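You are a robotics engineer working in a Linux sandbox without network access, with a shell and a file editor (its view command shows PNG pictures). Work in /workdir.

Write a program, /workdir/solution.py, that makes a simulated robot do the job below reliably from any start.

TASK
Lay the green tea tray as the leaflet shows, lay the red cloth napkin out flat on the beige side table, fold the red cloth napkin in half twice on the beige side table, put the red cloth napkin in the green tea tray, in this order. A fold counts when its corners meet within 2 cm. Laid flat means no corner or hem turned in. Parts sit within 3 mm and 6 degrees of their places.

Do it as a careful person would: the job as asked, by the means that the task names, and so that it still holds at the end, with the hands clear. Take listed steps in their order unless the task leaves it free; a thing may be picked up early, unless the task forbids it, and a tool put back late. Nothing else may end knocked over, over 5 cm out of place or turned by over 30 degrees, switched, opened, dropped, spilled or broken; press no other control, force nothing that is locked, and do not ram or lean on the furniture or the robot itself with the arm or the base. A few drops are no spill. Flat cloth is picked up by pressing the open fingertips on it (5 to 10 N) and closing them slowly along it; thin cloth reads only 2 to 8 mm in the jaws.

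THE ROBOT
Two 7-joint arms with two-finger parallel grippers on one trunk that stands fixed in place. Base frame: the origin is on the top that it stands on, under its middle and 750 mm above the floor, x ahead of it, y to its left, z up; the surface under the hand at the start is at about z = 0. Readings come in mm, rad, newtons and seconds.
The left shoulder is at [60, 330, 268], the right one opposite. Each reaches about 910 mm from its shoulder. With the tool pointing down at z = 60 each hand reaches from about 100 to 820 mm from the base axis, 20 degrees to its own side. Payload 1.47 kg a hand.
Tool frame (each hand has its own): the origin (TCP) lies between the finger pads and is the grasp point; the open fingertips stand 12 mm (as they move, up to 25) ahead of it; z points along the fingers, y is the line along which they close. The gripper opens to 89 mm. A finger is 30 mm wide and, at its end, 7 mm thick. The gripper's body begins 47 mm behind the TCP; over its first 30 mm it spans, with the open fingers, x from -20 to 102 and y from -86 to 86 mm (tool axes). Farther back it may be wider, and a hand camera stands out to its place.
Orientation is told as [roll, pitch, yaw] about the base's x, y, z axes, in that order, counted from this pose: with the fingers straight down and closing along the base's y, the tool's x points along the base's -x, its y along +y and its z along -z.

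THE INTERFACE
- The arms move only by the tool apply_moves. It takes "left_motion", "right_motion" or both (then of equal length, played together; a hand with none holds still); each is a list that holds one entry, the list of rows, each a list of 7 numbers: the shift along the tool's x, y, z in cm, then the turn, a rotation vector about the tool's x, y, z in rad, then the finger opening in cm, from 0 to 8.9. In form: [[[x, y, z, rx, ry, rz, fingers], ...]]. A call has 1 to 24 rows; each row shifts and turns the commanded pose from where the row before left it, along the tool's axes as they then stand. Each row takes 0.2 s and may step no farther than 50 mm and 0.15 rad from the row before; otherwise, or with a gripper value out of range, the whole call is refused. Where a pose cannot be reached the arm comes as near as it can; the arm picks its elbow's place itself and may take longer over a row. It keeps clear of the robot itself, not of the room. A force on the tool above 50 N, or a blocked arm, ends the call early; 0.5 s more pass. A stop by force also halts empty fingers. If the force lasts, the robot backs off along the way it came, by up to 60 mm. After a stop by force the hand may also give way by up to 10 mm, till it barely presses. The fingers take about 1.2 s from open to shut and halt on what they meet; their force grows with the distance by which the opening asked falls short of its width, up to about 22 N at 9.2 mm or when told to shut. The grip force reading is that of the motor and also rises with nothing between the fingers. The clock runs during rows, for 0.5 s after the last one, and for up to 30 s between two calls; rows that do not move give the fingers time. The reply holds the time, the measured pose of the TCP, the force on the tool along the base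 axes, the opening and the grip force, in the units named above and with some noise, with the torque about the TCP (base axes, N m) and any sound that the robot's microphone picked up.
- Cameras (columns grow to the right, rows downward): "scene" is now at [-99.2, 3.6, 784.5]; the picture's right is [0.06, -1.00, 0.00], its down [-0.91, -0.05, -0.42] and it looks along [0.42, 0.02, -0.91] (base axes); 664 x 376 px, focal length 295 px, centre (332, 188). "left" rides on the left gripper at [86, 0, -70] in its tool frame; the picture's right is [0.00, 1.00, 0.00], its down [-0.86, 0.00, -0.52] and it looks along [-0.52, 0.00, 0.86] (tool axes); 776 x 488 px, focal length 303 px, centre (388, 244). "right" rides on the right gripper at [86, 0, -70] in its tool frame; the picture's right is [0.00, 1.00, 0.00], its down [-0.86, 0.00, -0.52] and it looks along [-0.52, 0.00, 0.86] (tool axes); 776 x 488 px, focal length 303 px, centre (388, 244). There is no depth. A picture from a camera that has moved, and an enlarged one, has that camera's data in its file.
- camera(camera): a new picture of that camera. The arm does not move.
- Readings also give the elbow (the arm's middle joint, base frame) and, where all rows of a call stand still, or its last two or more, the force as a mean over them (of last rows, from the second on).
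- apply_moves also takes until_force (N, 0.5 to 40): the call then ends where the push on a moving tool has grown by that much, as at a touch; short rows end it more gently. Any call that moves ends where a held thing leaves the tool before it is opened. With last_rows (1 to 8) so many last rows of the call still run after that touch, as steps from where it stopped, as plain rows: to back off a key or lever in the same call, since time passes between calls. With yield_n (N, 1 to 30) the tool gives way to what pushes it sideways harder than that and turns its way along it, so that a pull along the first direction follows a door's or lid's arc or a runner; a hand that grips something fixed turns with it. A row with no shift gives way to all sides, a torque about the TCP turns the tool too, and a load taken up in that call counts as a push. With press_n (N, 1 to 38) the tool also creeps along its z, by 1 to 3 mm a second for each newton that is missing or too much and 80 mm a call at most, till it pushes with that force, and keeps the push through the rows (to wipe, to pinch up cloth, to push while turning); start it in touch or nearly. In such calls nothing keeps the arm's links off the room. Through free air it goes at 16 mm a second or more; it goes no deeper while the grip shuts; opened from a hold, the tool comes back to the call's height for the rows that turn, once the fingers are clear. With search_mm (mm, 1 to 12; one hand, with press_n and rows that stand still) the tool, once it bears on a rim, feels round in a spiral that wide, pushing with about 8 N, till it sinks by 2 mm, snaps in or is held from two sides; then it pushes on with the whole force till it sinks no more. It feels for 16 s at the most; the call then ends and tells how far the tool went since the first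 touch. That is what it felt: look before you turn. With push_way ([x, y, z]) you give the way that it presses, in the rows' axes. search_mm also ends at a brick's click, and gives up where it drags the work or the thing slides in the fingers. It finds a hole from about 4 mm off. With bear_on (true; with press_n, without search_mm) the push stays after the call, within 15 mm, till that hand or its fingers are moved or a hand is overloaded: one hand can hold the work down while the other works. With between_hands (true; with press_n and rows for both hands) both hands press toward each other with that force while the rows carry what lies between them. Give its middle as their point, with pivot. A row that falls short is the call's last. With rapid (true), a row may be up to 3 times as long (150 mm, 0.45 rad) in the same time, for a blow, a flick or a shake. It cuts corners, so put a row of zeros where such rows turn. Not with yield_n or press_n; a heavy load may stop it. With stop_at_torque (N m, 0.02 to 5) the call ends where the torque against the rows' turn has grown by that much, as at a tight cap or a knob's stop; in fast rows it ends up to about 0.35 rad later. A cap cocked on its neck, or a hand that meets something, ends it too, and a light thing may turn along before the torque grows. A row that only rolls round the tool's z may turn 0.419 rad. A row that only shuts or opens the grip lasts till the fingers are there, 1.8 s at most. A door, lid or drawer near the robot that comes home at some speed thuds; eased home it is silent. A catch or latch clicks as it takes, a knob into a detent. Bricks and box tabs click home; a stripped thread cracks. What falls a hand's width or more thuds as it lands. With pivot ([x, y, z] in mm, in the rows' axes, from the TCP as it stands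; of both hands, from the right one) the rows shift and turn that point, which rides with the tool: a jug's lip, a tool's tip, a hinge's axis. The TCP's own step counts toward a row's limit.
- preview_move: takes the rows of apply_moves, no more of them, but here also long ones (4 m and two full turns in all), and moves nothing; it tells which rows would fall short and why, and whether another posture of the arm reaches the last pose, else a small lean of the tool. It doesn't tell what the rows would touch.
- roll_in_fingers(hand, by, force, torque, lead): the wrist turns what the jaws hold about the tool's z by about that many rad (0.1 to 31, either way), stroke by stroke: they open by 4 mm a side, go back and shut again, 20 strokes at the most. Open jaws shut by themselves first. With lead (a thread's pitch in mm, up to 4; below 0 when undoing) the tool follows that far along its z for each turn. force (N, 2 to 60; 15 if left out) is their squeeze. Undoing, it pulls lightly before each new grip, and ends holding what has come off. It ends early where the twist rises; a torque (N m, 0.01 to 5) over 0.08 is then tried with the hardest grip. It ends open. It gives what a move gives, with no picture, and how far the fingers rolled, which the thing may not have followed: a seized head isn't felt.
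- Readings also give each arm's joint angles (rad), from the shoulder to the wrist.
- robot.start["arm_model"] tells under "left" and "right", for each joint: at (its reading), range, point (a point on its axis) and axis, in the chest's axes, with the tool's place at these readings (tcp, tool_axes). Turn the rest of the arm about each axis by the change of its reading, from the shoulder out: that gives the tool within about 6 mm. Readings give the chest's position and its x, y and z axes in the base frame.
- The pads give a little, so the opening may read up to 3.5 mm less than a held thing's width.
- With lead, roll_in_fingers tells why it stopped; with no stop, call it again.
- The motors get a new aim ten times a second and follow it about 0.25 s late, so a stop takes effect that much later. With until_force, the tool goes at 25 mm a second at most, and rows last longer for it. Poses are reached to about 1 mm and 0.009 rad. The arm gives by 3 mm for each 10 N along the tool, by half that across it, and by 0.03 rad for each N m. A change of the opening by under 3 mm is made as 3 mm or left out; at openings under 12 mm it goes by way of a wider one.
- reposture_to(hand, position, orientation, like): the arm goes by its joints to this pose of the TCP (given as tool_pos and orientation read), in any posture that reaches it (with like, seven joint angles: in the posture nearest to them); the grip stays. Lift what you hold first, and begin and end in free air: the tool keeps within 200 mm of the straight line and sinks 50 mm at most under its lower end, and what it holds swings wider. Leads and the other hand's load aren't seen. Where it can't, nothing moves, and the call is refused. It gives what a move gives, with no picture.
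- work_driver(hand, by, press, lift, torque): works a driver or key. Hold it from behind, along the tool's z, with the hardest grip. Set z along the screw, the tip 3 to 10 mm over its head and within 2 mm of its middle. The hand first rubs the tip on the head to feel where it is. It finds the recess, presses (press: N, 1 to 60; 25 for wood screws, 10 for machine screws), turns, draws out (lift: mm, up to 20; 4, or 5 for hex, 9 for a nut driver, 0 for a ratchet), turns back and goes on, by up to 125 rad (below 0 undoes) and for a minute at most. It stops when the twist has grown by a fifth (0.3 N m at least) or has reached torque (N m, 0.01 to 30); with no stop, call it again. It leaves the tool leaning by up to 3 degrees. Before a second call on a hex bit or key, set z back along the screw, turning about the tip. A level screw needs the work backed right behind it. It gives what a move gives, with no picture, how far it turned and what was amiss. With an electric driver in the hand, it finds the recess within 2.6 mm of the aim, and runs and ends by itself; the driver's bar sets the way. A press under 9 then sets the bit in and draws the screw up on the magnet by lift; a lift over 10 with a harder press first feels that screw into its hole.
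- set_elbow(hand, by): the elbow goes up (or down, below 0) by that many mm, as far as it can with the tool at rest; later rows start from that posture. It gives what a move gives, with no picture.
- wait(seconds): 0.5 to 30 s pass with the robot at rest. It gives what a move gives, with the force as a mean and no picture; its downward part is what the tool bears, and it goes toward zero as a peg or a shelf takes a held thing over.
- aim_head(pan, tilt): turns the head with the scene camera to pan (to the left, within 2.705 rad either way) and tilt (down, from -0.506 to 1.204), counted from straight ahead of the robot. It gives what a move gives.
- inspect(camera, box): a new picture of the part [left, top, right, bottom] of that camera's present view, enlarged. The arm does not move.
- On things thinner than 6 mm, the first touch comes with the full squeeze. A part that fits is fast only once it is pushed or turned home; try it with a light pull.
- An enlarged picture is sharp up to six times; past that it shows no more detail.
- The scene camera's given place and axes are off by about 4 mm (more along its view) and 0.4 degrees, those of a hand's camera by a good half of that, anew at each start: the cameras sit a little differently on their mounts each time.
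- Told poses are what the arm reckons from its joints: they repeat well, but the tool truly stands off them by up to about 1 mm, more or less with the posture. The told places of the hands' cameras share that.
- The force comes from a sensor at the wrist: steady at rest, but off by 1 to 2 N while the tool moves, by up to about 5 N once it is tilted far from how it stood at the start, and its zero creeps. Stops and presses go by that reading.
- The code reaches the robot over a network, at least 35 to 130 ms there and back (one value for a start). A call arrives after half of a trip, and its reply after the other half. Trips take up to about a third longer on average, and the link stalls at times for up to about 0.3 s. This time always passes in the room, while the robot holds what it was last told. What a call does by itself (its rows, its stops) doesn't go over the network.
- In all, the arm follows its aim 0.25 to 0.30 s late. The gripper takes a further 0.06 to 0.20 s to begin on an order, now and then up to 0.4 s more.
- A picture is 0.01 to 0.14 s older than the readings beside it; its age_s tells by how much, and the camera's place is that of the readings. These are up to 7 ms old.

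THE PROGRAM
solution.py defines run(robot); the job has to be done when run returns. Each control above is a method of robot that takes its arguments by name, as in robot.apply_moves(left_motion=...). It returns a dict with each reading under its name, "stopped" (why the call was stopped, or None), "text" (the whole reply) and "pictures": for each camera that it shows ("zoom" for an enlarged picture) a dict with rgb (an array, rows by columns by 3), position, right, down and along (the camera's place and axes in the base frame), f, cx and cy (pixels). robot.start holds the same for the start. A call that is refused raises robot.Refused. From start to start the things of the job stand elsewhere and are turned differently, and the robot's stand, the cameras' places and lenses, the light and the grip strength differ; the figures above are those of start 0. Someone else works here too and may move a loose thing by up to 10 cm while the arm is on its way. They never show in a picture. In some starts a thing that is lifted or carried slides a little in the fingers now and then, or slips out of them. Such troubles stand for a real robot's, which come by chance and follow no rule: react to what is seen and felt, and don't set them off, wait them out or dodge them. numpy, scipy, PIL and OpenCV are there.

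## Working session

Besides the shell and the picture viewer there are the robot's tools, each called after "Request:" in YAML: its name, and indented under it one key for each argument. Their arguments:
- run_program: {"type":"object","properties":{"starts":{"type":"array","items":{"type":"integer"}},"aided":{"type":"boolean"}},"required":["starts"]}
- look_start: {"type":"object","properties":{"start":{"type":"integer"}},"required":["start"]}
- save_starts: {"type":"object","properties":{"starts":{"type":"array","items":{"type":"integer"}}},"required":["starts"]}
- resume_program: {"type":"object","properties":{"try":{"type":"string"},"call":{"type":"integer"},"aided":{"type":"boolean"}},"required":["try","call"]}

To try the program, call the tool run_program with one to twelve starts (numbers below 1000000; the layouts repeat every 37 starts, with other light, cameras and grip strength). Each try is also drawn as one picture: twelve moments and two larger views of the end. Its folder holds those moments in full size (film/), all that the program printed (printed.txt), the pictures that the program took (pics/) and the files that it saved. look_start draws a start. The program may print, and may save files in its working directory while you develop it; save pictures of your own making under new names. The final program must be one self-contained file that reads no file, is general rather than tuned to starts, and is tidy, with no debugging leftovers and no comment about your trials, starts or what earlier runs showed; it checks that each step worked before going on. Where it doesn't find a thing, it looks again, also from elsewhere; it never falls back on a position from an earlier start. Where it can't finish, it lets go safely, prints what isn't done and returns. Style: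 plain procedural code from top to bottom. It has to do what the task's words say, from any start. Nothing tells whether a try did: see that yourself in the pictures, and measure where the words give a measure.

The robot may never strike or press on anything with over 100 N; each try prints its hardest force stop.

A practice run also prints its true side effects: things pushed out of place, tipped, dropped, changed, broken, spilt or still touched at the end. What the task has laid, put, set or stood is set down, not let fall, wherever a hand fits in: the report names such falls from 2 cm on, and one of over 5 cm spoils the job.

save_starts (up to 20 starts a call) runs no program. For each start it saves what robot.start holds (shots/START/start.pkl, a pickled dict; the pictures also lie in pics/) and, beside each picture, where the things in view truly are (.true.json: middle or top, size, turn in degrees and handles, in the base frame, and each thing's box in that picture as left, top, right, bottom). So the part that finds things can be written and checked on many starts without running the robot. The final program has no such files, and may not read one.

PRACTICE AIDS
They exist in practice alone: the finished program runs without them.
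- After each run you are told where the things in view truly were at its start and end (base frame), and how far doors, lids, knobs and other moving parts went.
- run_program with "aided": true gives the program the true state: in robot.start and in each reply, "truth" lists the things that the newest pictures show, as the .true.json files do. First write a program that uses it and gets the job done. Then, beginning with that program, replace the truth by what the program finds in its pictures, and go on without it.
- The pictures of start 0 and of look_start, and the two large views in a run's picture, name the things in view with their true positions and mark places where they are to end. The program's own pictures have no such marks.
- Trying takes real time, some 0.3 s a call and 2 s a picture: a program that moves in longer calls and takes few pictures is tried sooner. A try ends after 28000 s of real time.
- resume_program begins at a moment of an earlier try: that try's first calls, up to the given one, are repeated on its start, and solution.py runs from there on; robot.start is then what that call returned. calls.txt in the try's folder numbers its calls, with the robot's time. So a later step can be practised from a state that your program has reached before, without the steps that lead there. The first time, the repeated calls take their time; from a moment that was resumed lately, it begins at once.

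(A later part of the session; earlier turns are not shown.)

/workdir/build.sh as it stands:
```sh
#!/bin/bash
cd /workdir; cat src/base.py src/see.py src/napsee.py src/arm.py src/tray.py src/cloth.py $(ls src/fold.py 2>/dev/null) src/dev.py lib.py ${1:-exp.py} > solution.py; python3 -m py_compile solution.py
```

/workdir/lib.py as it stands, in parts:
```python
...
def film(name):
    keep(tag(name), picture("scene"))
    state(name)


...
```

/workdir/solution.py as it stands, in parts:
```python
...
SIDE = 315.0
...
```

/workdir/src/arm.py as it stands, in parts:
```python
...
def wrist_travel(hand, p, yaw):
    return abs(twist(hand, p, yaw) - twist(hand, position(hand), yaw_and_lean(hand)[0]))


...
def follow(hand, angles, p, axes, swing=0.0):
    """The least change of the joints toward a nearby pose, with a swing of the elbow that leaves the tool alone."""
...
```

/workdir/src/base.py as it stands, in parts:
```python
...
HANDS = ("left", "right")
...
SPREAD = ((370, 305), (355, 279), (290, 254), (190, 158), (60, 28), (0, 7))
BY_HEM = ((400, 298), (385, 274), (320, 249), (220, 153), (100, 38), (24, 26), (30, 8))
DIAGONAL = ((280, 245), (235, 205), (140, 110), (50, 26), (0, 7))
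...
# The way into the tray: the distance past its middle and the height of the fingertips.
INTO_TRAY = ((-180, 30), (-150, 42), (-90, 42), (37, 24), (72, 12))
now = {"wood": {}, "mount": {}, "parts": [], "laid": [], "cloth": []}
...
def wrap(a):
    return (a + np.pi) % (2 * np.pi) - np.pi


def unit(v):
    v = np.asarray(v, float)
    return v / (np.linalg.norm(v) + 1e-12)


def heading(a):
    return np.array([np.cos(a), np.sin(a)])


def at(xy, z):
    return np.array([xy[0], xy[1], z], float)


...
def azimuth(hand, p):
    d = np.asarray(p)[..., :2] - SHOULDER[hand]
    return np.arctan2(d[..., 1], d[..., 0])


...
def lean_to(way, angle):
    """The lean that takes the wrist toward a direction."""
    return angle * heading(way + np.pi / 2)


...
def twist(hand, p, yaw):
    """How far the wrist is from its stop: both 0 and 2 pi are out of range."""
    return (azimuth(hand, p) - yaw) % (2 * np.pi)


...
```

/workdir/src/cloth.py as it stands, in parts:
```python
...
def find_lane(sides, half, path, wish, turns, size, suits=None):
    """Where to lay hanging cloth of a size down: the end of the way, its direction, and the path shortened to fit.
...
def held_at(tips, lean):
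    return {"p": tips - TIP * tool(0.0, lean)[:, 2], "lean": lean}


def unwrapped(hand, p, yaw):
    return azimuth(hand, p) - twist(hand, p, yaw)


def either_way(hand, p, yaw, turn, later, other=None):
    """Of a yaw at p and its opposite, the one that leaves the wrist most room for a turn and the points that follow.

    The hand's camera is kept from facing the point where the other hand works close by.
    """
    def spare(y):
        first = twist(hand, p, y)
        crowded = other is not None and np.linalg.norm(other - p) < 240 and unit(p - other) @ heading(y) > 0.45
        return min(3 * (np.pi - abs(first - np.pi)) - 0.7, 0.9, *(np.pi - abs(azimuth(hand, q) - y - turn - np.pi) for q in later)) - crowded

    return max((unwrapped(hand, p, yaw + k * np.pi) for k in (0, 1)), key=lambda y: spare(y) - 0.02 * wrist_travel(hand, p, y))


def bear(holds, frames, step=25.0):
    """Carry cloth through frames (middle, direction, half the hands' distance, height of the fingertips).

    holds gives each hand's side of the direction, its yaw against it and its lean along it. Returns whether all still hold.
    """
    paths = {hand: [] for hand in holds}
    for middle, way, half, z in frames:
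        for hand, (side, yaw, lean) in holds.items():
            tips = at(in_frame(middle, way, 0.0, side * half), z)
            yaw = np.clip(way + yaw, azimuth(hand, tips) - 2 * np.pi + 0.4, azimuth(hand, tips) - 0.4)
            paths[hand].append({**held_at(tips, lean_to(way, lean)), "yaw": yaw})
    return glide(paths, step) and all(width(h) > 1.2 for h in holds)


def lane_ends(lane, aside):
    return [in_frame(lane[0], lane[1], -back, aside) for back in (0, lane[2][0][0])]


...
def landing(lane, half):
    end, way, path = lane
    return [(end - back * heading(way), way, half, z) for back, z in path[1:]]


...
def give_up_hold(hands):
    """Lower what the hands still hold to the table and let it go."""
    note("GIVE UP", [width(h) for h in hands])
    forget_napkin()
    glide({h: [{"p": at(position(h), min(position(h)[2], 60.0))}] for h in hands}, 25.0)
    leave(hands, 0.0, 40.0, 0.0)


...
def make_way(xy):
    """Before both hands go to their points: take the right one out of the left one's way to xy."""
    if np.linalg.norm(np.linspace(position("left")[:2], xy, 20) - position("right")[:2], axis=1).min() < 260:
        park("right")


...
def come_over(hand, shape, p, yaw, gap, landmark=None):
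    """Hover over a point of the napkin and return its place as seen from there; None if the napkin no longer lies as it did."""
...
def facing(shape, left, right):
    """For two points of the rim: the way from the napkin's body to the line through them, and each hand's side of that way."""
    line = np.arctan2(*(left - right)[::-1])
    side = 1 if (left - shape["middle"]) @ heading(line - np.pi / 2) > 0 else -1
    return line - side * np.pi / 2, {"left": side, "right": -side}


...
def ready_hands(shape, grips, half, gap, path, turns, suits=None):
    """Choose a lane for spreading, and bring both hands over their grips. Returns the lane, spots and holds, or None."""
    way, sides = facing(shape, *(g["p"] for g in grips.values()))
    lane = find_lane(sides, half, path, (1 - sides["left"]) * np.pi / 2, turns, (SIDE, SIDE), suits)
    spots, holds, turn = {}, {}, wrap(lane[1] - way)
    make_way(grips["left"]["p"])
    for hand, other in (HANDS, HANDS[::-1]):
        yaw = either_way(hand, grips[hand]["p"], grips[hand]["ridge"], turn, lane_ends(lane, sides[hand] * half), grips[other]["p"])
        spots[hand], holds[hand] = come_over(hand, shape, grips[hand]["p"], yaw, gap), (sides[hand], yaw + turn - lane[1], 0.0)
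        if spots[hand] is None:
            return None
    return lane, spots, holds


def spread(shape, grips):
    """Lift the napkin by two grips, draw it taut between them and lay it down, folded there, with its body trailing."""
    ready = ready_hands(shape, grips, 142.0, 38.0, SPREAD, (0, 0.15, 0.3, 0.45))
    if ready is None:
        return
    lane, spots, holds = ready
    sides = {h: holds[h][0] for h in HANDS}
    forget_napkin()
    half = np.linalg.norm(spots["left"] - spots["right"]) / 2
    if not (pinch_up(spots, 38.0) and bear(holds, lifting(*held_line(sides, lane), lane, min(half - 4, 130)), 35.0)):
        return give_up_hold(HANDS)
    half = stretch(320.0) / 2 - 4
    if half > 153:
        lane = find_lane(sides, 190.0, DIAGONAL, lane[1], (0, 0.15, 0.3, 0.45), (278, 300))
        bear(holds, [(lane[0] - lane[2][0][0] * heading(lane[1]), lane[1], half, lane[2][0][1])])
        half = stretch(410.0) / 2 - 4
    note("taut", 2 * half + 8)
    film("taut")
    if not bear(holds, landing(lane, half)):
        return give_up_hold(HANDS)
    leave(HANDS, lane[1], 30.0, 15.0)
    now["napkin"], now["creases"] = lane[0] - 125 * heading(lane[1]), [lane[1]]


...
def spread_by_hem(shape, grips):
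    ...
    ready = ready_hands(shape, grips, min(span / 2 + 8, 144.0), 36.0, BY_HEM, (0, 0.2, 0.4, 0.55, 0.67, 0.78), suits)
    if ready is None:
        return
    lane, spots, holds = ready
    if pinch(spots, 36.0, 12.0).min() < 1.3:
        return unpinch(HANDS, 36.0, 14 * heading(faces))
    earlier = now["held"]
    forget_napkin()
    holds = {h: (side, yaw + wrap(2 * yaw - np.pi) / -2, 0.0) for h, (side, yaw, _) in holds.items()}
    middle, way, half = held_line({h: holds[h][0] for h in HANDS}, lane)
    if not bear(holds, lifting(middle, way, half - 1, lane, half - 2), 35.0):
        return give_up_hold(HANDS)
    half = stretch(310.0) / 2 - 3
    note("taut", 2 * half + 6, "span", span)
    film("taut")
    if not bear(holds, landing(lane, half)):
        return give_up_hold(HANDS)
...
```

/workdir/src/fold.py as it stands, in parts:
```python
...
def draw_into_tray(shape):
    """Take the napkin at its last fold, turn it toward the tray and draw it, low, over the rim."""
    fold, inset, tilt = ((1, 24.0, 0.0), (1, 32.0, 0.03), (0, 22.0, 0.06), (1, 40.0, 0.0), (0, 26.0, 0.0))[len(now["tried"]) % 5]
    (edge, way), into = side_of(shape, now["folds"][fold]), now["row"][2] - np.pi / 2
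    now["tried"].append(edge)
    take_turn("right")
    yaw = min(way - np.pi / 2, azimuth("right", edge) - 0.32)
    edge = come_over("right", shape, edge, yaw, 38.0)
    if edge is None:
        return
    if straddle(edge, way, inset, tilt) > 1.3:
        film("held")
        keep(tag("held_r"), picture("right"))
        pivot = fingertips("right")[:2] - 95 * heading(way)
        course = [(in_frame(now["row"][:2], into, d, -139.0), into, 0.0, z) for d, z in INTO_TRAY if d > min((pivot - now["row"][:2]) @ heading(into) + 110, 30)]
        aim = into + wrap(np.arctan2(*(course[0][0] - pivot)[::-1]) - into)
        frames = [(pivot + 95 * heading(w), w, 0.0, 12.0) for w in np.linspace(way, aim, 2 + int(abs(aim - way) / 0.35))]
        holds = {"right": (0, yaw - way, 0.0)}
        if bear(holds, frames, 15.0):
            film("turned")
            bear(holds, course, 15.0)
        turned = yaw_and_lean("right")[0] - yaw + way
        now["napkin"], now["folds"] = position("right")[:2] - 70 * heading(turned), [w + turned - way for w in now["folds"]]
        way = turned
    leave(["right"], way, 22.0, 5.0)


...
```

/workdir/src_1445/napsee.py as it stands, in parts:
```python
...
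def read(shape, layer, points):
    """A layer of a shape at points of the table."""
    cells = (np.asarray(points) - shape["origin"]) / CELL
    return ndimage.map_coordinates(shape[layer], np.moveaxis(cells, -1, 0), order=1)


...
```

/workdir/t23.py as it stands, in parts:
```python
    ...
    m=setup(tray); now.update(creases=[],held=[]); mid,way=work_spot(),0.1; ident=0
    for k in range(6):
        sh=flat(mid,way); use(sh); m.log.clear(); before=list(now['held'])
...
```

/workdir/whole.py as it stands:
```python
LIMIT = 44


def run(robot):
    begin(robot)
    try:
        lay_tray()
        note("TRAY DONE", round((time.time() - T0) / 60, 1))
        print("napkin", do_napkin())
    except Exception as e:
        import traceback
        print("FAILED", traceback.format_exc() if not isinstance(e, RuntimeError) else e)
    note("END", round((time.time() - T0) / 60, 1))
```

View /workdir/v/a.png

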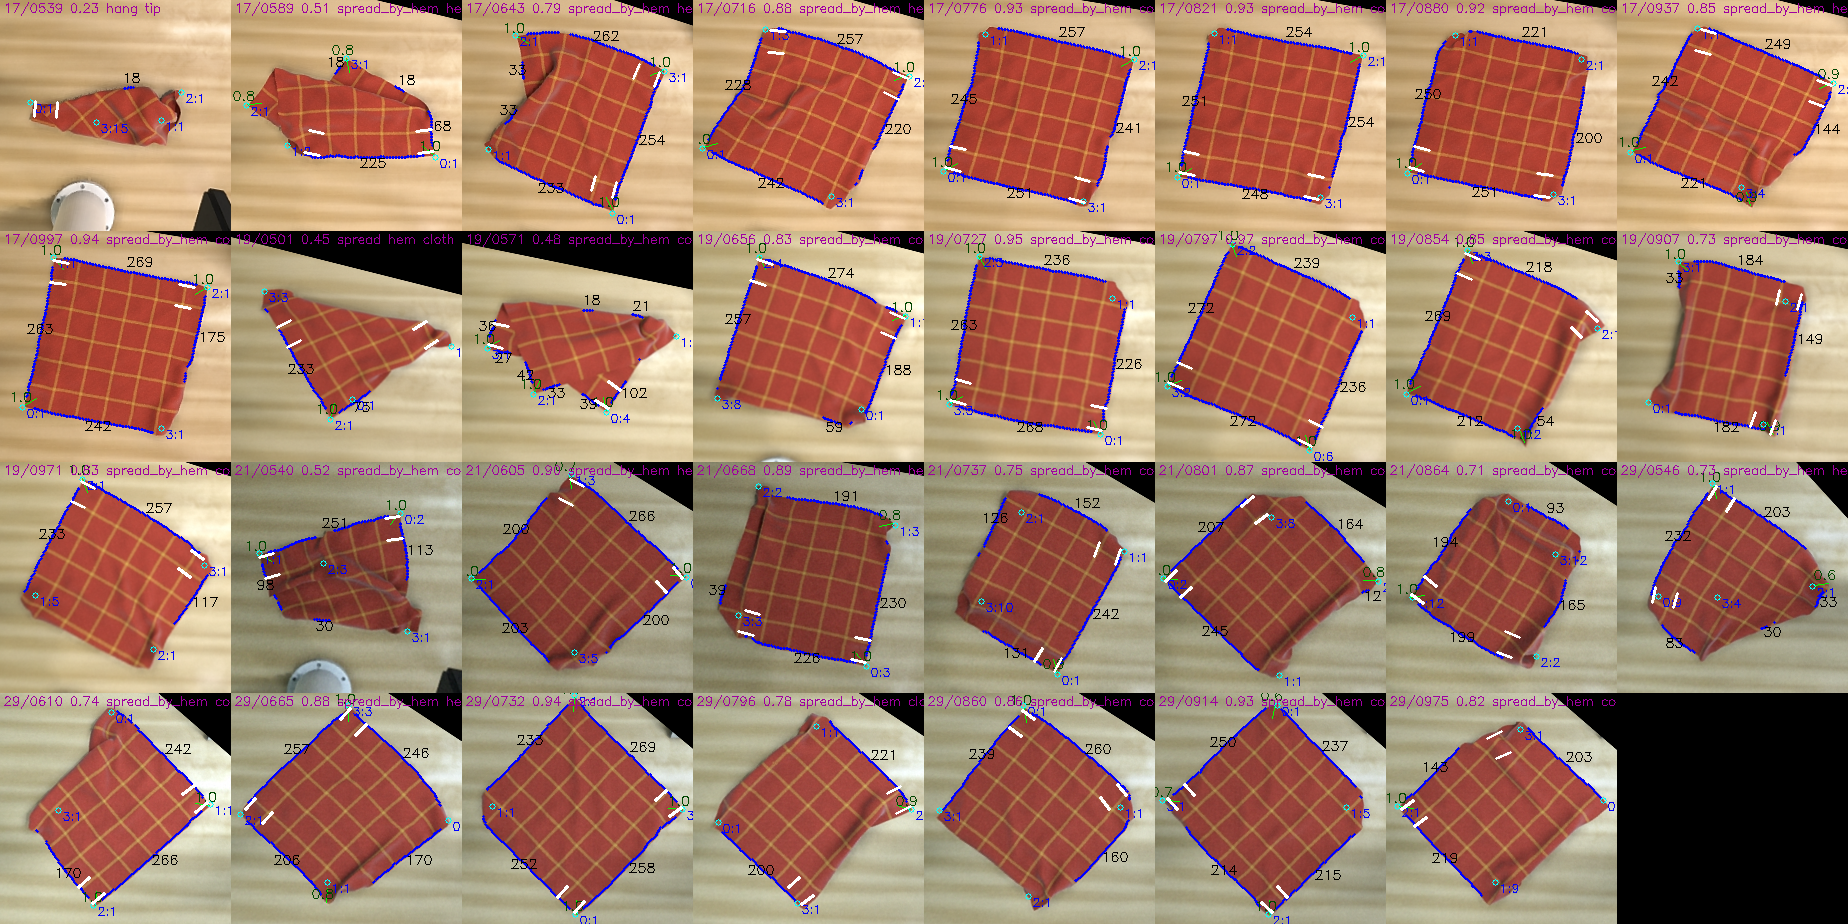

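```bash
cd /workdir; python3 - <<'E'
def sub(f,a,b):
    s=open(f).read(); assert s.count(a)>=1,(f,a); open(f,'w').write(s.replace(a,b,1))
f='src/cloth.py'
sub(f,'''    holds gives each hand's side of the direction, its yaw against it and its lean along it. Returns whether all still hold.
''','''    holds gives each hand's side of the direction, its yaw against it, and how far it leans ahead when it is high up,
    which swings the fingertips back. Returns whether all still hold.
''')
sub(f,'''            paths[hand].append({**held_at(tips, lean_to(way, lean)), "yaw": yaw})
''','''            lean *= np.clip((z - 40) / 250, 0, 1)
            paths[hand].append({**held_at(tips - at(120 * np.sin(lean) * heading(way), 0.0), lean_to(way, lean)), "yaw": yaw})
''')
sub(f,'yaw + wrap(2 * yaw - np.pi) / -2, 0.0)','yaw - wrap(2 * yaw - np.pi) / 2, 0.42)')
sub(f,'''    if not bear(holds, landing(lane, half)):
        return give_up_hold(HANDS)
    film("landed")''','''    if not bear(holds, landing(lane, half)[:-1]):
        return give_up_hold(HANDS)
    film("landed")''')
sub('src/base.py','BY_HEM = ((400, 298), (385, 274), (320, 249), (220, 153), (100, 38), (24, 26), (30, 8))','BY_HEM = ((365, 298), (352, 274), (292, 249), (205, 153), (98, 38), (24, 26), (30, 8), (0, 8))')
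sub('src/base.py','((-180, 30), (-150, 42), (-90, 42), (37, 24), (72, 12))','((-150, 42), (-90, 42), (37, 24), (72, 12))')
sub('src/fold.py','''int(abs(aim - way) / 0.35))]
''','''int(abs(aim - way) / 0.35))]
        frames.append((pivot + 100 * heading(aim), aim, 0.0, 32.0))
''')
s=open(f).read()
a=s.index('def either_way('); b=s.index('def bear(')
s=s[:a]+'''def faces_point(p, yaw, other):
    """Whether the camera of a hand at p is on the side of a point close by."""
    return np.linalg.norm(other - p) < 255 and unit(p - other) @ heading(yaw) > 0.45


def either_way(hand, p, yaw, turn, later, other=None):
    """Of a yaw at p and its opposite, the one that leaves the wrist most room for a turn and the points that follow.

    The hand's camera is kept from facing the point where the other hand works.
    """
    def spare(y):
        first, crowded = twist(hand, p, y), other is not None and faces_point(p, y, other)
        return min(3 * (np.pi - abs(first - np.pi)) - 0.7, 0.9, *(np.pi - abs(azimuth(hand, q) - y - turn - np.pi) for q in later)) - 0.6 * crowded

    return max((unwrapped(hand, p, yaw + k * np.pi) for k in (0, 1)), key=lambda y: spare(y) - 0.02 * wrist_travel(hand, p, y))


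'''+s[b:]
a=s.index('    spots, holds, turn = {}, {}, wrap(lane[1] - way)'); b=s.index('def spread(')
s=s[:a]+'''    spots, turn, others = {}, wrap(lane[1] - way), dict(zip(HANDS, (grips["right"]["p"], grips["left"]["p"])))
    yaws = {h: either_way(h, g["p"], g["ridge"], turn, lane_ends(lane, sides[h] * half), others[h]) for h, g in grips.items()}
    if all(faces_point(g["p"], yaws[h], others[h]) for h, g in grips.items()):
        return None
    make_way(grips["left"]["p"])
    for hand in HANDS:
        spots[hand] = come_over(hand, shape, grips[hand]["p"], yaws[hand], gap)
        if spots[hand] is None:
            return None
    return lane, spots, {h: (sides[h], yaws[h] + turn - lane[1], 0.0) for h in HANDS}


'''+s[b:]
open(f,'w').write(s)
E
./build.sh whole.py; sed -i 's/for k in range(6):/for k in range(3):/' t23.py; (timeout 250 python3 t23.py 2>&1 | cut -c1-220) > /tmp/b.txt & (DRY=1 timeout 250 python3 t22.py 8 2.0 'runs/076_start17/0[5-9]*_view.pkl' 'runs/076_start19/0[5-9]*_view.pkl' 'runs/076_start21/0[5-8]*_view.pkl' 'runs/076_start29/0[5-9]*_view.pkl' 2>&1 | cut -c1-200) > /tmp/c.txt; wait; cat /tmp/b.txt /tmp/c.txt
```

```text
(322, -434) lane [250. -14.] 3.69 277 free 2 lies -25 held [0] arms 50 wall 34 joint 0.16 t 38 | fold True arms 51 wall 37 joint 0.24 t 74
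(322, -434) lane [250. -14.] 3.69 277 free 2 lies -25 held [0] arms 56 wall 22 joint 0.16 t 117 | fold True arms 51 wall 32 joint 0.24 t 152
(322, -434) lane [250. -14.] 3.69 277 free 2 lies -25 held [0] arms 56 wall 24 joint 0.17 t 196 | fold True arms 51 wall 20 joint 0.24 t 233
(372, -434) lane [260. 156.] 2.59 321 free 2 lies 1 held [0] arms 53 wall 37 joint 0.16 t 39 | fold True arms 99 wall 24 joint 0.31 t 78
(372, -434) lane [260. 156.] 2.59 321 free 2 lies 1 held [0] arms 98 wall 27 joint 0.24 t 121 | fold True arms 99 wall 22 joint 0.31 t 160
(372, -434) lane [260. 156.] 2.59 321 free 2 lies 1 held [0] arms 98 wall 29 joint 0.24 t 203 | fold True arms 99 wall 29 joint 0.32 t 243
(322, -184) lane [530. 246.] -0.2 343 free 4 lies -22 held [0] arms 35 wall 233 joint 0.58 t 41 | fold True arms 100 wall 243 joint 0.24 t 78
(322, -184) lane [210. 316.] 2.94 321 free 2 lies -0 held [0] arms 84 wall 259 joint 0.03 t 122 | fold True arms 100 wall 253 joint 0.23 t 159
(322, -184) lane [210. 316.] 2.94 321 free 2 lies -0 held [0] arms 84 wall 268 joint 0.03 t 203 | fold True arms 100 wall 262 joint 0.23 t 240
(372, -184) lane [570. 266.] -0.2 365 free 4 lies -1 held [0] arms 52 wall 223 joint 0.57 t 41 | fold True arms 100 wall 225 joint 0.25 t 79
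(372, -184) lane [210. 316.] 2.94 343 free 4 lies -0 held [0] arms 86 wall 265 joint 0.04 t 123 | fold True arms 100 wall 249 joint 0.25 t 160
(372, -184) lane [210. 316.] 2.94 343 free 4 lies -0 held [0] arms 86 wall 266 joint 0.04 t 203 | fold True arms 100 wall 262 joint 0.25 t 241
(322, -284) lane [540. 336.] 0.0 365 free 4 lies 10 held [0] arms 79 wall 113 joint 0.55 t 41 | fold True arms 98 wall 141 joint 0.25 t 80
(322, -284) lane [540. 336.] 0.0 365 free 4 lies 10 held [0] arms 39 wall 89 joint 0.52 t 125 | fold True arms -37 wall 103 joint -8.00 t 192 L[289. 379. 180.] R[223. 107. 180.] [268. 365. 437.  52.] [298. 315. 469.  52.
(322, -284) lane [540. 336.] 0.0 365 free 4 lies 10 held [0] arms 50 wall 125 joint -40.09 t 328 | fold True arms 100 wall 145 joint -38.79 t 391
(372, -334) lane [560. 236.] -0.2 365 free 4 lies 9 held [0] arms 52 wall 83 joint 0.66 t 40 | fold True arms 100 wall 85 joint 0.28 t 78
(372, -334) lane [240. 286.] 2.94 343 free 3 lies 0 held [0] arms 98 wall 107 joint 0.07 t 122 | fold True arms 100 wall 93 joint 0.27 t 159
(372, -334) lane [240. 286.] 2.94 343 free 3 lies 0 held [0] arms 98 wall 113 joint 0.07 t 203 | fold True arms 100 wall 111 joint 0.27 t 240
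HANG [264.03556428 255.64463638] tip -0.06034395 -30.03823635559595
arms 504 wall 34 joint 0.41 t 10
76_start17/0539_view.pkl hang arms 364 wall 205 joint 0.03 t 36 0.5
76_start17/0589_view.pkl spread_by_hem arms 37 wall 250 joint 0.01 t 39 1.0
76_start17/0643_view.pkl spread_by_hem  0.7
76_start17/0716_view.pkl spread_by_hem arms 68 wall 216 joint 0.59 t 38 1.1
76_start17/0776_view.pkl spread_by_hem arms 69 wall 283 joint 0.03 t 38 1.3
76_start17/0821_view.pkl spread_by_hem arms 67 wall 282 joint 0.02 t 38 1.3
76_start17/0880_view.pkl spread_by_hem arms 67 wall 282 joint 0.02 t 38 1.4
76_start17/0937_view.pkl spread_by_hem arms 67 wall 220 joint 0.59 t 38 1.1
76_start17/0997_view.pkl spread_by_hem arms 68 wall 226 joint 0.59 t 38 1.2
76_start19/0501_view.pkl spread arms 72 wall 203 joint 0.53 t 35 0.7
76_start19/0571_view.pkl spread_by_hem arms 64 wall 182 joint 0.02 t 37 1.0
76_start19/0656_view.pkl spread_by_hem arms 97 wall 179 joint 0.62 t 37 1.1
76_start19/0727_view.pkl spread_by_hem arms 91 wall 213 joint 0.06 t 38 1.4
76_start19/0797_view.pkl spread_by_hem arms 82 wall 212 joint 0.07 t 38 1.4
76_start19/0854_view.pkl spread_by_hem arms 75 wall 189 joint 0.66 t 38 1.1
76_start19/0907_view.pkl spread_by_hem  0.6
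76_start19/0971_view.pkl spread_by_hem arms 71 wall 185 joint 0.61 t 37 1.1
76_start21/0540_view.pkl spread_by_hem arms 66 wall 116 joint 0.19 t 38 0.8
76_start21/0605_view.pkl spread_by_hem arms 78 wall 148 joint 0.57 t 38 1.2
76_start21/0668_view.pkl spread_by_hem arms 43 wall 196 joint 0.14 t 38 1.1
76_start21/0737_view.pkl spread_by_hem  0.7
76_start21/0801_view.pkl spread_by_hem arms 33 wall 148 joint 0.27 t 39 1.3
76_start21/0864_view.pkl spread_by_hem arms 18 wall 150 joint 0.11 t 38 L[339. 279.  25.] R[230. 111.  49.] [309. 239. 150.  27.] [262. 191. 127.  26.] 1.2
76_start29/0546_view.pkl spread_by_hem arms 47 wall 24 joint 0.27 t 39 1.3
76_start29/0610_view.pkl spread_by_hem arms 44 wall 30 joint 0.22 t 41 1.2
76_start29/0665_view.pkl spread_by_hem arms 74 wall 21 joint 0.36 t 38 1.3
76_start29/0732_view.pkl spread_by_hem arms 40 wall 34 joint 0.22 t 41 1.4
76_start29/0796_view.pkl spread_by_hem arms 36 wall 50 joint 0.19 t 38 1.1
76_start29/0860_view.pkl spread_by_hem  0.8
76_start29/0914_view.pkl spread_by_hem arms 90 wall 25 joint 0.22 t 38 1.4
76_start29/0975_view.pkl spread_by_hem arms 33 wall 25 joint 0.40 t 43 1.2
```

```bash
cd /workdir; python3 - <<'E'
f='src/cloth.py'
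s=open(f).read()
a=s.index('    way, sides = facing(shape, *(g["p"] for g in grips.values()))\n    lane = find_lane(sides, half, path'); b=s.index('    make_way(grips["left"]["p"])\n    for hand in HANDS:')
s=s[:a]+'''    way, sides = facing(shape, *(g["p"] for g in grips.values()))
    spots, others = {}, {"left": grips["right"]["p"], "right": grips["left"]["p"]}
    for wish, swings in (((1 - sides["left"]) * np.pi / 2, turns), (way, (0, 0.15))):
        lane = find_lane(sides, half, path, wish, swings, (SIDE, SIDE), suits)
        turn = wrap(lane[1] - way)
        yaws = {h: either_way(h, g["p"], g["ridge"], turn, lane_ends(lane, sides[h] * half), others[h]) for h, g in grips.items()}
        if not all(faces_point(g["p"], yaws[h], others[h]) for h, g in grips.items()):
            break
    else:
        return None
'''+s[b:]
s=s.replace('np.linalg.norm(other - p) < 255 and','np.linalg.norm(other - p) < 245 and')
open(f,'w').write(s)
E
sed -i 's/LIMIT = 44/LIMIT = 38/' whole.py; ./build.sh whole.py; DRY=1 timeout 250 python3 t22.py 8 2.0 runs/076_start17/0643_view.pkl runs/076_start19/0907_view.pkl runs/076_start21/0737_view.pkl runs/076_start29/0860_view.pkl 2>&1 | cut -c1-200; python3 -m pyflakes solution.py 2>/dev/null | head; cat steps.sh
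```

```text
76_start17/0643_view.pkl spread_by_hem arms 56 wall 150 joint 0.02 t 37 1.3
76_start19/0907_view.pkl spread_by_hem arms 21 wall 183 joint 0.05 t 43 1.1
76_start21/0737_view.pkl spread_by_hem arms 60 wall 76 joint 0.05 t 37 1.3
76_start29/0860_view.pkl spread_by_hem arms 51 wall 23 joint 0.62 t 38 1.4
#!/bin/bash
# steps.sh NNN : one line per start
for d in runs/$1_*; do echo -n "${d##*_start}: "; grep "TRAY DONE\|END\|SPREAD\|HANG\|FOLD\|CARRY\|GIVE\|== view\|STOP" $d/log.txt | awk '{ if ($2=="==") printf "(%s) ", $5; else {n=$2; if(n=="SPREAD_BY_HEM")n="HEM"; printf "%s:%s ", $1, n}}'; echo; done
```

Request:
run_program:
  starts: [7,10,15,16,17,19,21,22,29,33,35,36]
  aided: true

```text
start 7: the program ran to its end; ended at 735 s after 464 calls; force stops 0; side effects: none; picture: runs/077_start7/film.png
truly, at the start (base frame, mm): wooden cup holder middle [425.0, 403.0, 8.0], turned -83.0 degrees; white tea beaker middle [532.0, 375.0, 38.0], turned 33.0 degrees; wooden cup holder middle [517.0, 286.0, 8.0], turned -102.0 degrees; white tea beaker middle [609.0, 227.0, 38.0], turned 132.0 degrees; brass sugar pot middle [490.0, 193.0, 24.0], turned -107.0 degrees; sugar pot lid middle [627.0, 420.0, 15.0], turned 29.0 degrees; red cloth napkin middle [256.0, 333.0, 20.0], its own corners [[300.0, 330.0, 1.0], [266.0, 223.0, 1.0], [277.0, 325.0, 52.0], [164.0, 445.0, 1.0]], 21% lying open; beige side table top [347.0, -54.0, 0.0], turned -90.0 degrees; tea tray top [372.0, -384.0, 4.0], turned -90.0 degrees; green tea tray middle [372.0, -384.0, 10.0], turned -90.0 degrees
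truly, at the end (base frame, mm): wooden cup holder middle [480.0, -305.0, 12.0], turned -15.0 degrees; white tea beaker middle [480.0, -304.0, 47.0], turned 105.0 degrees; wooden cup holder middle [479.0, -463.0, 12.0], turned -18.0 degrees; white tea beaker middle [480.0, -464.0, 47.0], turned -129.0 degrees; brass sugar pot middle [480.0, -383.0, 28.0], turned 154.0 degrees; sugar pot lid middle [481.0, -384.0, 60.0], turned -70.0 degrees; red cloth napkin middle [345.0, -388.0, 7.0], its own corners [[421.0, -310.0, 6.0], [412.0, -314.0, 5.0], [418.0, -313.0, 6.0], [414.0, -309.0, 6.0]], 26% lying open; beige side table top [347.0, -54.0, 0.0], turned -90.0 degrees; tea tray top [372.0, -384.0, 4.0], turned -90.0 degrees; green tea tray middle [372.0, -384.0, 10.0], turned -90.0 degrees
FAILED the napkin was not found

start 10: the program ran to its end; ended at 978 s after 577 calls; force stops 0; side effects: none; picture: runs/077_start10/film.png
truly, at the start (base frame, mm): wooden cup holder middle [537.0, 354.0, 8.0], turned 144.0 degrees; white tea beaker middle [432.0, 131.0, 38.0], turned 16.0 degrees; wooden cup holder middle [407.0, 293.0, 8.0], turned 83.0 degrees; white tea beaker middle [638.0, 207.0, 38.0], turned 172.0 degrees; brass sugar pot middle [656.0, 362.0, 24.0], turned -154.0 degrees; sugar pot lid middle [523.0, 149.0, 15.0], turned -73.0 degrees; red cloth napkin middle [287.0, 264.0, 18.0], its own corners [[317.0, 267.0, 1.0], [325.0, 148.0, 1.0], [349.0, 195.0, 24.0], [242.0, 373.0, 1.0]], 24% lying open; beige side table top [347.0, -104.0, 0.0], turned -90.0 degrees; tea tray top [372.0, -434.0, 4.0], turned -90.0 degrees; green tea tray middle [372.0, -434.0, 10.0], turned -90.0 degrees; tea tray leaflet middle [647.0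, -461.0, 133.0], turned -89.0 degrees
truly, at the end (base frame, mm): wooden cup holder middle [480.0, -355.0, 12.0], turned -151.0 degrees; white tea beaker middle [479.0, -512.0, 47.0], turned 123.0 degrees; wooden cup holder middle [479.0, -512.0, 12.0], turned 159.0 degrees; white tea beaker middle [481.0, -355.0, 47.0], turned -105.0 degrees; brass sugar pot middle [480.0, -434.0, 28.0], turned 84.0 degrees; sugar pot lid middle [480.0, -434.0, 60.0], turned -160.0 degrees; red cloth napkin middle [430.0, -53.0, 4.0], its own corners [[362.0, -122.0, 1.0], [365.0, -122.0, 2.0], [356.0, -132.0, 2.0], [352.0, -127.0, 4.0]], 27% lying open; beige side table top [347.0, -104.0, 0.0], turned -90.0 degrees; tea tray top [372.0, -434.0, 4.0], turned -90.0 degrees; green tea tray middle [372.0, -434.0, 10.0], turned -90.0 degrees; tea tray leaflet middle [647.0, -461.0, 133.0], turned -89.0 degrees
FAILED time is up

start 15: the program ran to its end; ended at 971 s after 552 calls; force stops 0; side effects: none; picture: runs/077_start15/film.png
truly, at the start (base frame, mm): wooden cup holder middle [470.0, 430.0, 8.0], turned -171.0 degrees; white tea beaker middle [522.0, 513.0, 38.0], turned -88.0 degrees; wooden cup holder middle [544.0, 269.0, 8.0], turned -150.0 degrees; white tea beaker middle [385.0, 471.0, 38.0], turned 79.0 degrees; brass sugar pot middle [434.0, 286.0, 24.0], turned 79.0 degrees; sugar pot lid middle [577.0, 403.0, 15.0], turned 48.0 degrees; red cloth napkin middle [281.0, 307.0, 25.0], its own corners [[318.0, 303.0, 1.0], [276.0, 205.0, 1.0], [310.0, 291.0, 49.0], [228.0, 414.0, 2.0]], 20% lying open; beige side table top [347.0, -4.0, 0.0], turned -90.0 degrees; tea tray top [372.0, -334.0, 4.0], turned -90.0 degrees
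truly, at the end (base frame, mm): wooden cup holder middle [480.0, -255.0, 12.0], turned -105.0 degrees; white tea beaker middle [480.0, -254.0, 47.0], turned -22.0 degrees; wooden cup holder middle [480.0, -413.0, 12.0], turned -58.0 degrees; white tea beaker middle [480.0, -414.0, 47.0], turned 149.0 degrees; brass sugar pot middle [479.0, -335.0, 28.0], turned -20.0 degrees; sugar pot lid middle [480.0, -335.0, 60.0], turned -57.0 degrees; red cloth napkin middle [345.0, -341.0, 7.0], its own corners [[415.0, -266.0, 5.0], [420.0, -262.0, 6.0], [422.0, -263.0, 10.0], [411.0, -266.0, 5.0]], 27% lying open; beige side table top [347.0, -4.0, 0.0], turned -90.0 degrees; tea tray top [372.0, -334.0, 4.0], turned -90.0 degrees; green tea tray middle [372.0, -334.0, 10.0], turned -90.0 degrees; tea tray leaflet middle [641.0, -389.0, 133.0], turned -90.0 degrees
FAILED time is up

start 16: the program ran to its end; ended at 928 s after 540 calls; force stops 0; side effects: none; picture: runs/077_start16/film.png
truly, at the start (base frame, mm): wooden cup holder middle [429.0, 239.0, 8.0], turned -21.0 degrees; white tea beaker middle [553.0, 352.0, 38.0], turned 26.0 degrees; wooden cup holder middle [622.0, 187.0, 8.0], turned -104.0 degrees; white tea beaker middle [441.0, 391.0, 38.0], turned 44.0 degrees; brass sugar pot middle [431.0, 112.0, 24.0], turned 17.0 degrees; sugar pot lid middle [521.0, 241.0, 15.0], turned -114.0 degrees; red cloth napkin middle [237.0, 263.0, 26.0], its own corners [[275.0, 262.0, 1.0], [271.0, 157.0, 1.0], [304.0, 209.0, 24.0], [223.0, 359.0, 1.0]], 15% lying open; beige side table top [347.0, -104.0, 0.0], turned -90.0 degrees; tea tray top [372.0, -434.0, 4.0], turned -90.0 degrees; green tea tray middle [372.0, -434.0, 10.0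], turned -90.0 degrees; tea tray leaflet middle [648.0, -469.0, 133.0], turned -89.0 degrees
truly, at the end (base frame, mm): wooden cup holder middle [480.0, -512.0, 12.0], turned 59.0 degrees; white tea beaker middle [480.0, -513.0, 47.0], turned 79.0 degrees; wooden cup holder middle [481.0, -355.0, 12.0], turned -48.0 degrees; white tea beaker middle [480.0, -355.0, 47.0], turned 107.0 degrees; brass sugar pot middle [480.0, -435.0, 28.0], turned -76.0 degrees; sugar pot lid middle [479.0, -435.0, 60.0], turned 140.0 degrees; red cloth napkin middle [345.0, -439.0, 7.0], its own corners [[414.0, -364.0, 5.0], [413.0, -364.0, 6.0], [421.0, -364.0, 10.0], [419.0, -366.0, 11.0]], 27% lying open; beige side table top [347.0, -104.0, 0.0], turned -90.0 degrees; tea tray top [372.0, -434.0, 4.0], turned -90.0 degrees; green tea tray middle [372.0, -434.0, 10.0], turned -90.0 degrees; tea tray leaflet middle [648.0, -469.0, 133.0], turned -89.0 degrees
FAILED time is up

start 17: the program ran to its end; ended at 854 s after 510 calls; force stops 0; side effects: none; picture: runs/077_start17/film.png
truly, at the start (base frame, mm): wooden cup holder middle [486.0, 659.0, 8.0], turned -168.0 degrees; white tea beaker middle [408.0, 573.0, 38.0], turned -158.0 degrees; wooden cup holder middle [355.0, 464.0, 8.0], turned -100.0 degrees; white tea beaker middle [514.0, 416.0, 38.0], turned -78.0 degrees; brass sugar pot middle [295.0, 672.0, 24.0], turned 53.0 degrees; sugar pot lid middle [392.0, 372.0, 15.0], turned -125.0 degrees; red cloth napkin middle [222.0, 451.0, 26.0], its own corners [[253.0, 446.0, 1.0], [250.0, 349.0, 1.0], [299.0, 420.0, 22.0], [125.0, 519.0, 3.0]], 18% lying open; beige side table top [297.0, 146.0, 0.0], turned -90.0 degrees;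 tea tray top [322.0, -184.0, 4.0], turned -90.0 degrees; tea tray leaflet middle [591.0, -239.0, 133.0], turned -90.0 degrees; green tea tray middle [322.0, -184.0, 10.0], turned -90.0 degrees
truly, at the end (base frame, mm): wooden cup holder middle [429.0, -105.0, 12.0], turned -104.0 degrees; white tea beaker middle [430.0, -105.0, 47.0], turned -91.0 degrees; wooden cup holder middle [429.0, -263.0, 12.0], turned -24.0 degrees; white tea beaker middle [430.0, -263.0, 47.0], turned 20.0 degrees; brass sugar pot middle [429.0, -185.0, 28.0], turned -85.0 degrees; sugar pot lid middle [429.0, -184.0, 60.0], turned 150.0 degrees; red cloth napkin middle [300.0, -195.0, 8.0], its own corners [[392.0, -145.0, 8.0], [365.0, -115.0, 5.0], [365.0, -113.0, 6.0], [382.0, -124.0, 5.0]], 27% lying open; beige side table top [297.0, 146.0, 0.0], turned -90.0 degrees; tea tray top [322.0, -184.0, 4.0], turned -90.0 degrees; green tea tray middle [322.0, -184.0, 10.0], turned -90.0 degrees; tea tray leaflet middle [591.0, -239.0, 133.0], turned -90.0 degrees
napkin False

start 19: the program ran to its end; ended at 979 s after 562 calls; force stops 0; side effects: none; picture: runs/077_start19/film.png
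truly, at the start (base frame, mm): wooden cup holder middle [545.0, 454.0, 8.0], turned 120.0 degrees; white tea beaker middle [636.0, 485.0, 38.0], turned 104.0 degrees; wooden cup holder middle [404.0, 475.0, 8.0], turned -117.0 degrees; white tea beaker middle [417.0, 591.0, 38.0], turned 141.0 degrees; brass sugar pot middle [402.0, 355.0, 24.0], turned 5.0 degrees; sugar pot lid middle [511.0, 334.0, 15.0], turned -127.0 degrees; red cloth napkin middle [238.0, 499.0, 28.0], its own corners [[271.0, 494.0, 1.0], [265.0, 391.0, 1.0], [299.0, 497.0, 37.0], [237.0, 616.0, 42.0]], 15% lying open; beige side table top [347.0, 96.0, 0.0], turned -90.0 degrees; tea tray top [372.0, -234.0, 4.0], turned -90.0 degrees
truly, at the end (base frame, mm): wooden cup holder middle [480.0, -155.0, 12.0], turned -145.0 degrees; white tea beaker middle [480.0, -154.0, 47.0], turned -178.0 degrees; wooden cup holder middle [480.0, -312.0, 12.0], turned -42.0 degrees; white tea beaker middle [481.0, -314.0, 47.0], turned -148.0 degrees; brass sugar pot middle [481.0, -234.0, 28.0], turned -93.0 degrees; sugar pot lid middle [481.0, -235.0, 60.0], turned 152.0 degrees; red cloth napkin middle [413.0, 161.0, 2.0], its own corners [[293.0, 33.0, 1.0], [390.0, 324.0, 5.0], [390.0, 333.0, 1.0], [297.0, 29.0, 1.0]], 51% lying open; beige side table top [347.0, 96.0, 0.0], turned -90.0 degrees; tea tray top [372.0, -234.0, 4.0], turned -90.0 degrees; green tea tray middle [372.0, -234.0, 10.0], turned -90.0 degrees; tea tray leaflet middle [649.0, -270.0, 133.0], turned -89.0 degrees
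FAILED time is up

start 21: the program ran to its end; ended at 781 s after 476 calls; force stops 0; side effects: none; picture: runs/077_start21/film.png
truly, at the start (base frame, mm): wooden cup holder middle [353.0, 424.0, 8.0], turned 14.0 degrees; white tea beaker middle [340.0, 519.0, 38.0], turned 159.0 degrees; wooden cup holder middle [491.0, 434.0, 8.0], turned 101.0 degrees; white tea beaker middle [613.0, 408.0, 38.0], turned 33.0 degrees; brass sugar pot middle [369.0, 307.0, 24.0], turned -30.0 degrees; sugar pot lid middle [458.0, 321.0, 15.0], turned -105.0 degrees; red cloth napkin middle [233.0, 392.0, 21.0], its own corners [[271.0, 382.0, 1.0], [274.0, 277.0, 1.0], [292.0, 322.0, 4.0], [224.0, 490.0, 1.0]], 19% lying open; beige side table top [297.0, 46.0, 0.0], turned -90.0 degrees; tea tray top [322.0, -284.0, 4.0], turned -90.0 degrees
truly, at the end (base frame, mm): wooden cup holder middle [430.0, -363.0, 12.0], turned 73.0 degrees; white tea beaker middle [429.0, -363.0, 47.0], turned -142.0 degrees; wooden cup holder middle [429.0, -204.0, 12.0], turned 167.0 degrees; white tea beaker middle [430.0, -204.0, 47.0], turned 103.0 degrees; brass sugar pot middle [430.0, -284.0, 28.0], turned -136.0 degrees; sugar pot lid middle [430.0, -285.0, 60.0], turned 156.0 degrees; red cloth napkin middle [300.0, -288.0, 7.0], its own corners [[374.0, -200.0, 5.0], [375.0, -233.0, 9.0], [375.0, -227.0, 7.0], [372.0, -199.0, 5.0]], 26% lying open; beige side table top [297.0, 46.0, 0.0], turned -90.0 degrees; tea tray top [322.0, -284.0, 4.0], turned -90.0 degrees; green tea tray middle [322.0, -284.0, 10.0], turned -90.0 degrees; tea tray leaflet middle [591.0, -339.0, 133.0], turned -90.0 degrees
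napkin False

start 22: the program ran to its end; ended at 832 s after 513 calls; force stops 0; side effects: none; picture: runs/077_start22/film.png
truly, at the start (base frame, mm): wooden cup holder middle [441.0, 157.0, 8.0], turned -53.0 degrees; white tea beaker middle [599.0, 402.0, 38.0], turned 28.0 degrees; wooden cup holder middle [501.0, 265.0, 8.0], turned 151.0 degrees; white tea beaker middle [610.0, 222.0, 38.0], turned -17.0 degrees; brass sugar pot middle [352.0, 206.0, 24.0], turned 166.0 degrees; sugar pot lid middle [490.0, 457.0, 15.0], turned -178.0 degrees; red cloth napkin middle [239.0, 279.0, 28.0], its own corners [[274.0, 285.0, 1.0], [261.0, 180.0, 1.0], [291.0, 263.0, 18.0], [197.0, 363.0, 12.0]], 16% lying open; beige side table top [297.0, -54.0, 0.0], turned -90.0 degrees; tea tray top [322.0, -384.0, 4.0], turned -90.0 degrees
truly, at the end (base frame, mm): wooden cup holder middle [430.0, -463.0, 12.0], turned 41.0 degrees; white tea beaker middle [428.0, -306.0, 47.0], turned 94.0 degrees; wooden cup holder middle [429.0, -306.0, 12.0], turned -132.0 degrees; white tea beaker middle [430.0, -463.0, 47.0], turned 76.0 degrees; brass sugar pot middle [429.0, -385.0, 28.0], turned 72.0 degrees; sugar pot lid middle [429.0, -386.0, 60.0], turned 53.0 degrees; red cloth napkin middle [295.0, -390.0, 7.0], its own corners [[367.0, -313.0, 5.0], [372.0, -314.0, 5.0], [373.0, -317.0, 12.0], [356.0, -315.0, 5.0]], 27% lying open; beige side table top [297.0, -54.0, 0.0], turned -90.0 degrees; tea tray top [322.0, -384.0, 4.0], turned -90.0 degrees; green tea tray middle [322.0, -384.0, 10.0], turned -90.0 degrees; tea tray leaflet middle [595.0, -422.0, 133.0], turned -89.0 degrees
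napkin True

start 29: the program ran to its end; ended at 1001 s after 624 calls; force stops 0; side effects: none; picture: runs/077_start29/film.png
truly, at the start (base frame, mm): wooden cup holder middle [517.0, 305.0, 8.0], turned 119.0 degrees; white tea beaker middle [422.0, 341.0, 38.0], turned 127.0 degrees; wooden cup holder middle [429.0, 214.0, 8.0], turned -171.0 degrees; white tea beaker middle [659.0, 177.0, 38.0], turned -60.0 degrees; brass sugar pot middle [490.0, 129.0, 24.0], turned 103.0 degrees; sugar pot lid middle [618.0, 298.0, 15.0], turned -45.0 degrees; red cloth napkin middle [277.0, 225.0, 19.0], its own corners [[303.0, 223.0, 1.0], [305.0, 97.0, 1.0], [332.0, 162.0, 16.0], [188.0, 355.0, 1.0]], 26% lying open; beige side table top [347.0, -104.0, 0.0], turned -90.0 degrees; tea tray top [372.0, -434.0, 4.0], turned -90.0 degrees; tea tray leaflet middle [646.0, -370.0, 133.0], turned -90.0 degrees; green tea tray middle [372.0, -434.0, 10.0], turned -90.0 degrees
truly, at the end (base frame, mm): wooden cup holder middle [481.0, -355.0, 12.0], turned -163.0 degrees; white tea beaker middle [482.0, -512.0, 47.0], turned -149.0 degrees; wooden cup holder middle [482.0, -513.0, 12.0], turned -83.0 degrees; white tea beaker middle [481.0, -355.0, 47.0], turned 30.0 degrees; brass sugar pot middle [480.0, -434.0, 28.0], turned 4.0 degrees; sugar pot lid middle [481.0, -434.0, 60.0], turned -145.0 degrees; red cloth napkin middle [388.0, -68.0, 5.0], its own corners [[309.0, -132.0, 3.0], [302.0, -128.0, 4.0], [297.0, -114.0, 4.0], [304.0, -118.0, 5.0]], 26% lying open; beige side table top [347.0, -104.0, 0.0], turned -90.0 degrees; tea tray top [372.0, -434.0, 4.0], turned -90.0 degrees; green tea tray middle [372.0, -434.0, 10.0],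 turned -90.0 degrees; tea tray leaflet middle [646.0, -370.0, 133.0], turned -90.0 degrees
FAILED time is up

start 33: the program ran to its end; ended at 743 s after 462 calls; force stops 0; side effects: none; picture: runs/077_start33/film.png
truly, at the start (base frame, mm): wooden cup holder middle [525.0, 347.0, 8.0], turned -93.0 degrees; white tea beaker middle [476.0, 239.0, 38.0], turned -84.0 degrees; wooden cup holder middle [575.0, 175.0, 8.0], turned 83.0 degrees; white tea beaker middle [426.0, 401.0, 38.0], turned 9.0 degrees; brass sugar pot middle [482.0, 117.0, 24.0], turned -54.0 degrees; sugar pot lid middle [658.0, 316.0, 15.0], turned 122.0 degrees; red cloth napkin middle [261.0, 264.0, 24.0], its own corners [[297.0, 263.0, 1.0], [288.0, 152.0, 1.0], [321.0, 202.0, 28.0], [245.0, 371.0, 1.0]], 20% lying open; beige side table top [347.0, -104.0, 0.0], turned -90.0 degrees; tea tray top [372.0, -434.0, 4.0], turned -90.0 degrees
truly, at the end (base frame, mm): wooden cup holder middle [480.0, -355.0, 12.0], turned -21.0 degrees; white tea beaker middle [481.0, -514.0, 47.0], turned 8.0 degrees; wooden cup holder middle [480.0, -513.0, 12.0], turned 169.0 degrees; white tea beaker middle [480.0, -356.0, 47.0], turned 71.0 degrees; brass sugar pot middle [480.0, -434.0, 28.0], turned -159.0 degrees; sugar pot lid middle [480.0, -434.0, 60.0], turned 12.0 degrees; red cloth napkin middle [346.0, -443.0, 7.0], its own corners [[432.0, -386.0, 8.0], [410.0, -362.0, 5.0], [411.0, -366.0, 5.0], [419.0, -361.0, 16.0]], 27% lying open; beige side table top [347.0, -104.0, 0.0], turned -90.0 degrees; tea tray top [372.0, -434.0, 4.0], turned -90.0 degrees; green tea tray middle [372.0, -434.0, 10.0], turned -90.0 degrees
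FAILED the napkin was not found

start 35: the program ran to its end; ended at 978 s after 619 calls; force stops 0; side effects: none; picture: runs/077_start35/film.png
truly, at the start (base frame, mm): wooden cup holder middle [398.0, 235.0, 8.0], turned 0.0 degrees; white tea beaker middle [420.0, 431.0, 38.0], turned -12.0 degrees; wooden cup holder middle [611.0, 408.0, 8.0], turned 70.0 degrees; white tea beaker middle [530.0, 251.0, 38.0], turned -81.0 degrees; brass sugar pot middle [378.0, 121.0, 24.0], turned -91.0 degrees; sugar pot lid middle [505.0, 156.0, 15.0], turned 16.0 degrees; red cloth napkin middle [279.0, 221.0, 24.0], its own corners [[315.0, 229.0, 1.0], [296.0, 125.0, 1.0], [311.0, 213.0, 50.0], [193.0, 305.0, 6.0]], 19% lying open; beige side table top [347.0, -104.0, 0.0], turned -90.0 degrees; tea tray top [372.0, -434.0, 4.0], turned -90.0 degrees
truly, at the end (base frame, mm): wooden cup holder middle [480.0, -513.0, 12.0], turned 86.0 degrees; white tea beaker middle [482.0, -355.0, 47.0], turned 52.0 degrees; wooden cup holder middle [481.0, -356.0, 12.0], turned 135.0 degrees; white tea beaker middle [480.0, -514.0, 47.0], turned 12.0 degrees; brass sugar pot middle [481.0, -435.0, 28.0], turned -178.0 degrees; sugar pot lid middle [481.0, -435.0, 60.0], turned -72.0 degrees; red cloth napkin middle [344.0, -430.0, 8.0], its own corners [[413.0, -349.0, 21.0], [407.0, -359.0, 16.0], [411.0, -347.0, 5.0], [417.0, -381.0, 11.0]], 27% lying open; beige side table top [347.0, -104.0, 0.0], turned -90.0 degrees; tea tray top [372.0, -434.0, 4.0], turned -90.0 degrees; green tea tray middle [372.0, -434.0, 10.0], turned -90.0 degrees; tea tray leaflet middle [641.0, -489.0, 133.0], turned -90.0 degrees
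FAILED time is up

start 36: the program ran to its end; ended at 157 s after 107 calls; force stops 0; side effects: none; picture: runs/077_start36/film.png
truly, at the start (base frame, mm): wooden cup holder middle [383.0, 417.0, 8.0], turned 36.0 degrees; white tea beaker middle [559.0, 352.0, 38.0], turned 29.0 degrees; wooden cup holder middle [637.0, 231.0, 8.0], turned -99.0 degrees; white tea beaker middle [409.0, 298.0, 38.0], turned -10.0 degrees; brass sugar pot middle [359.0, 193.0, 24.0], turned -103.0 degrees; sugar pot lid middle [455.0, 212.0, 15.0], turned -90.0 degrees; red cloth napkin middle [224.0, 334.0, 21.0], its own corners [[254.0, 330.0, 1.0], [274.0, 222.0, 1.0], [289.0, 268.0, 10.0], [200.0, 451.0, 1.0]], 21% lying open; beige side table top [297.0, -54.0, 0.0], turned -90.0 degrees; tea tray top [322.0, -384.0, 4.0], turned -90.0 degrees; tea tray leaflet middle [602.0, -365.0, 133.0], turned -90.0 degrees; green tea tray middle [322.0, -384.0, 10.0], turned -90.0 degrees
truly, at the end (base frame, mm): wooden cup holder middle [383.0, 417.0, 8.0], turned 36.0 degrees; white tea beaker middle [559.0, 352.0, 38.0], turned 29.0 degrees; wooden cup holder middle [637.0, 231.0, 8.0], turned -99.0 degrees; white tea beaker middle [409.0, 298.0, 38.0], turned -10.0 degrees; brass sugar pot middle [431.0, -389.0, 24.0], turned 165.0 degrees; sugar pot lid middle [455.0, 212.0, 15.0], turned -90.0 degrees; red cloth napkin middle [224.0, 334.0, 21.0], its own corners [[254.0, 330.0, 1.0], [274.0, 222.0, 1.0], [289.0, 268.0, 10.0], [200.0, 451.0, 1.0]], 21% lying open; beige side table top [297.0, -54.0, 0.0], turned -90.0 degrees; tea tray top [290.0, -535.0, 4.0], turned -92.0 degrees; green tea tray middle [290.0, -535.0, 10.0], turned -92.0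 degrees; tea tray leaflet middle [602.0, -365.0, 133.0], turned -90.0 degrees
FAILED the pot does not sit on its place
```

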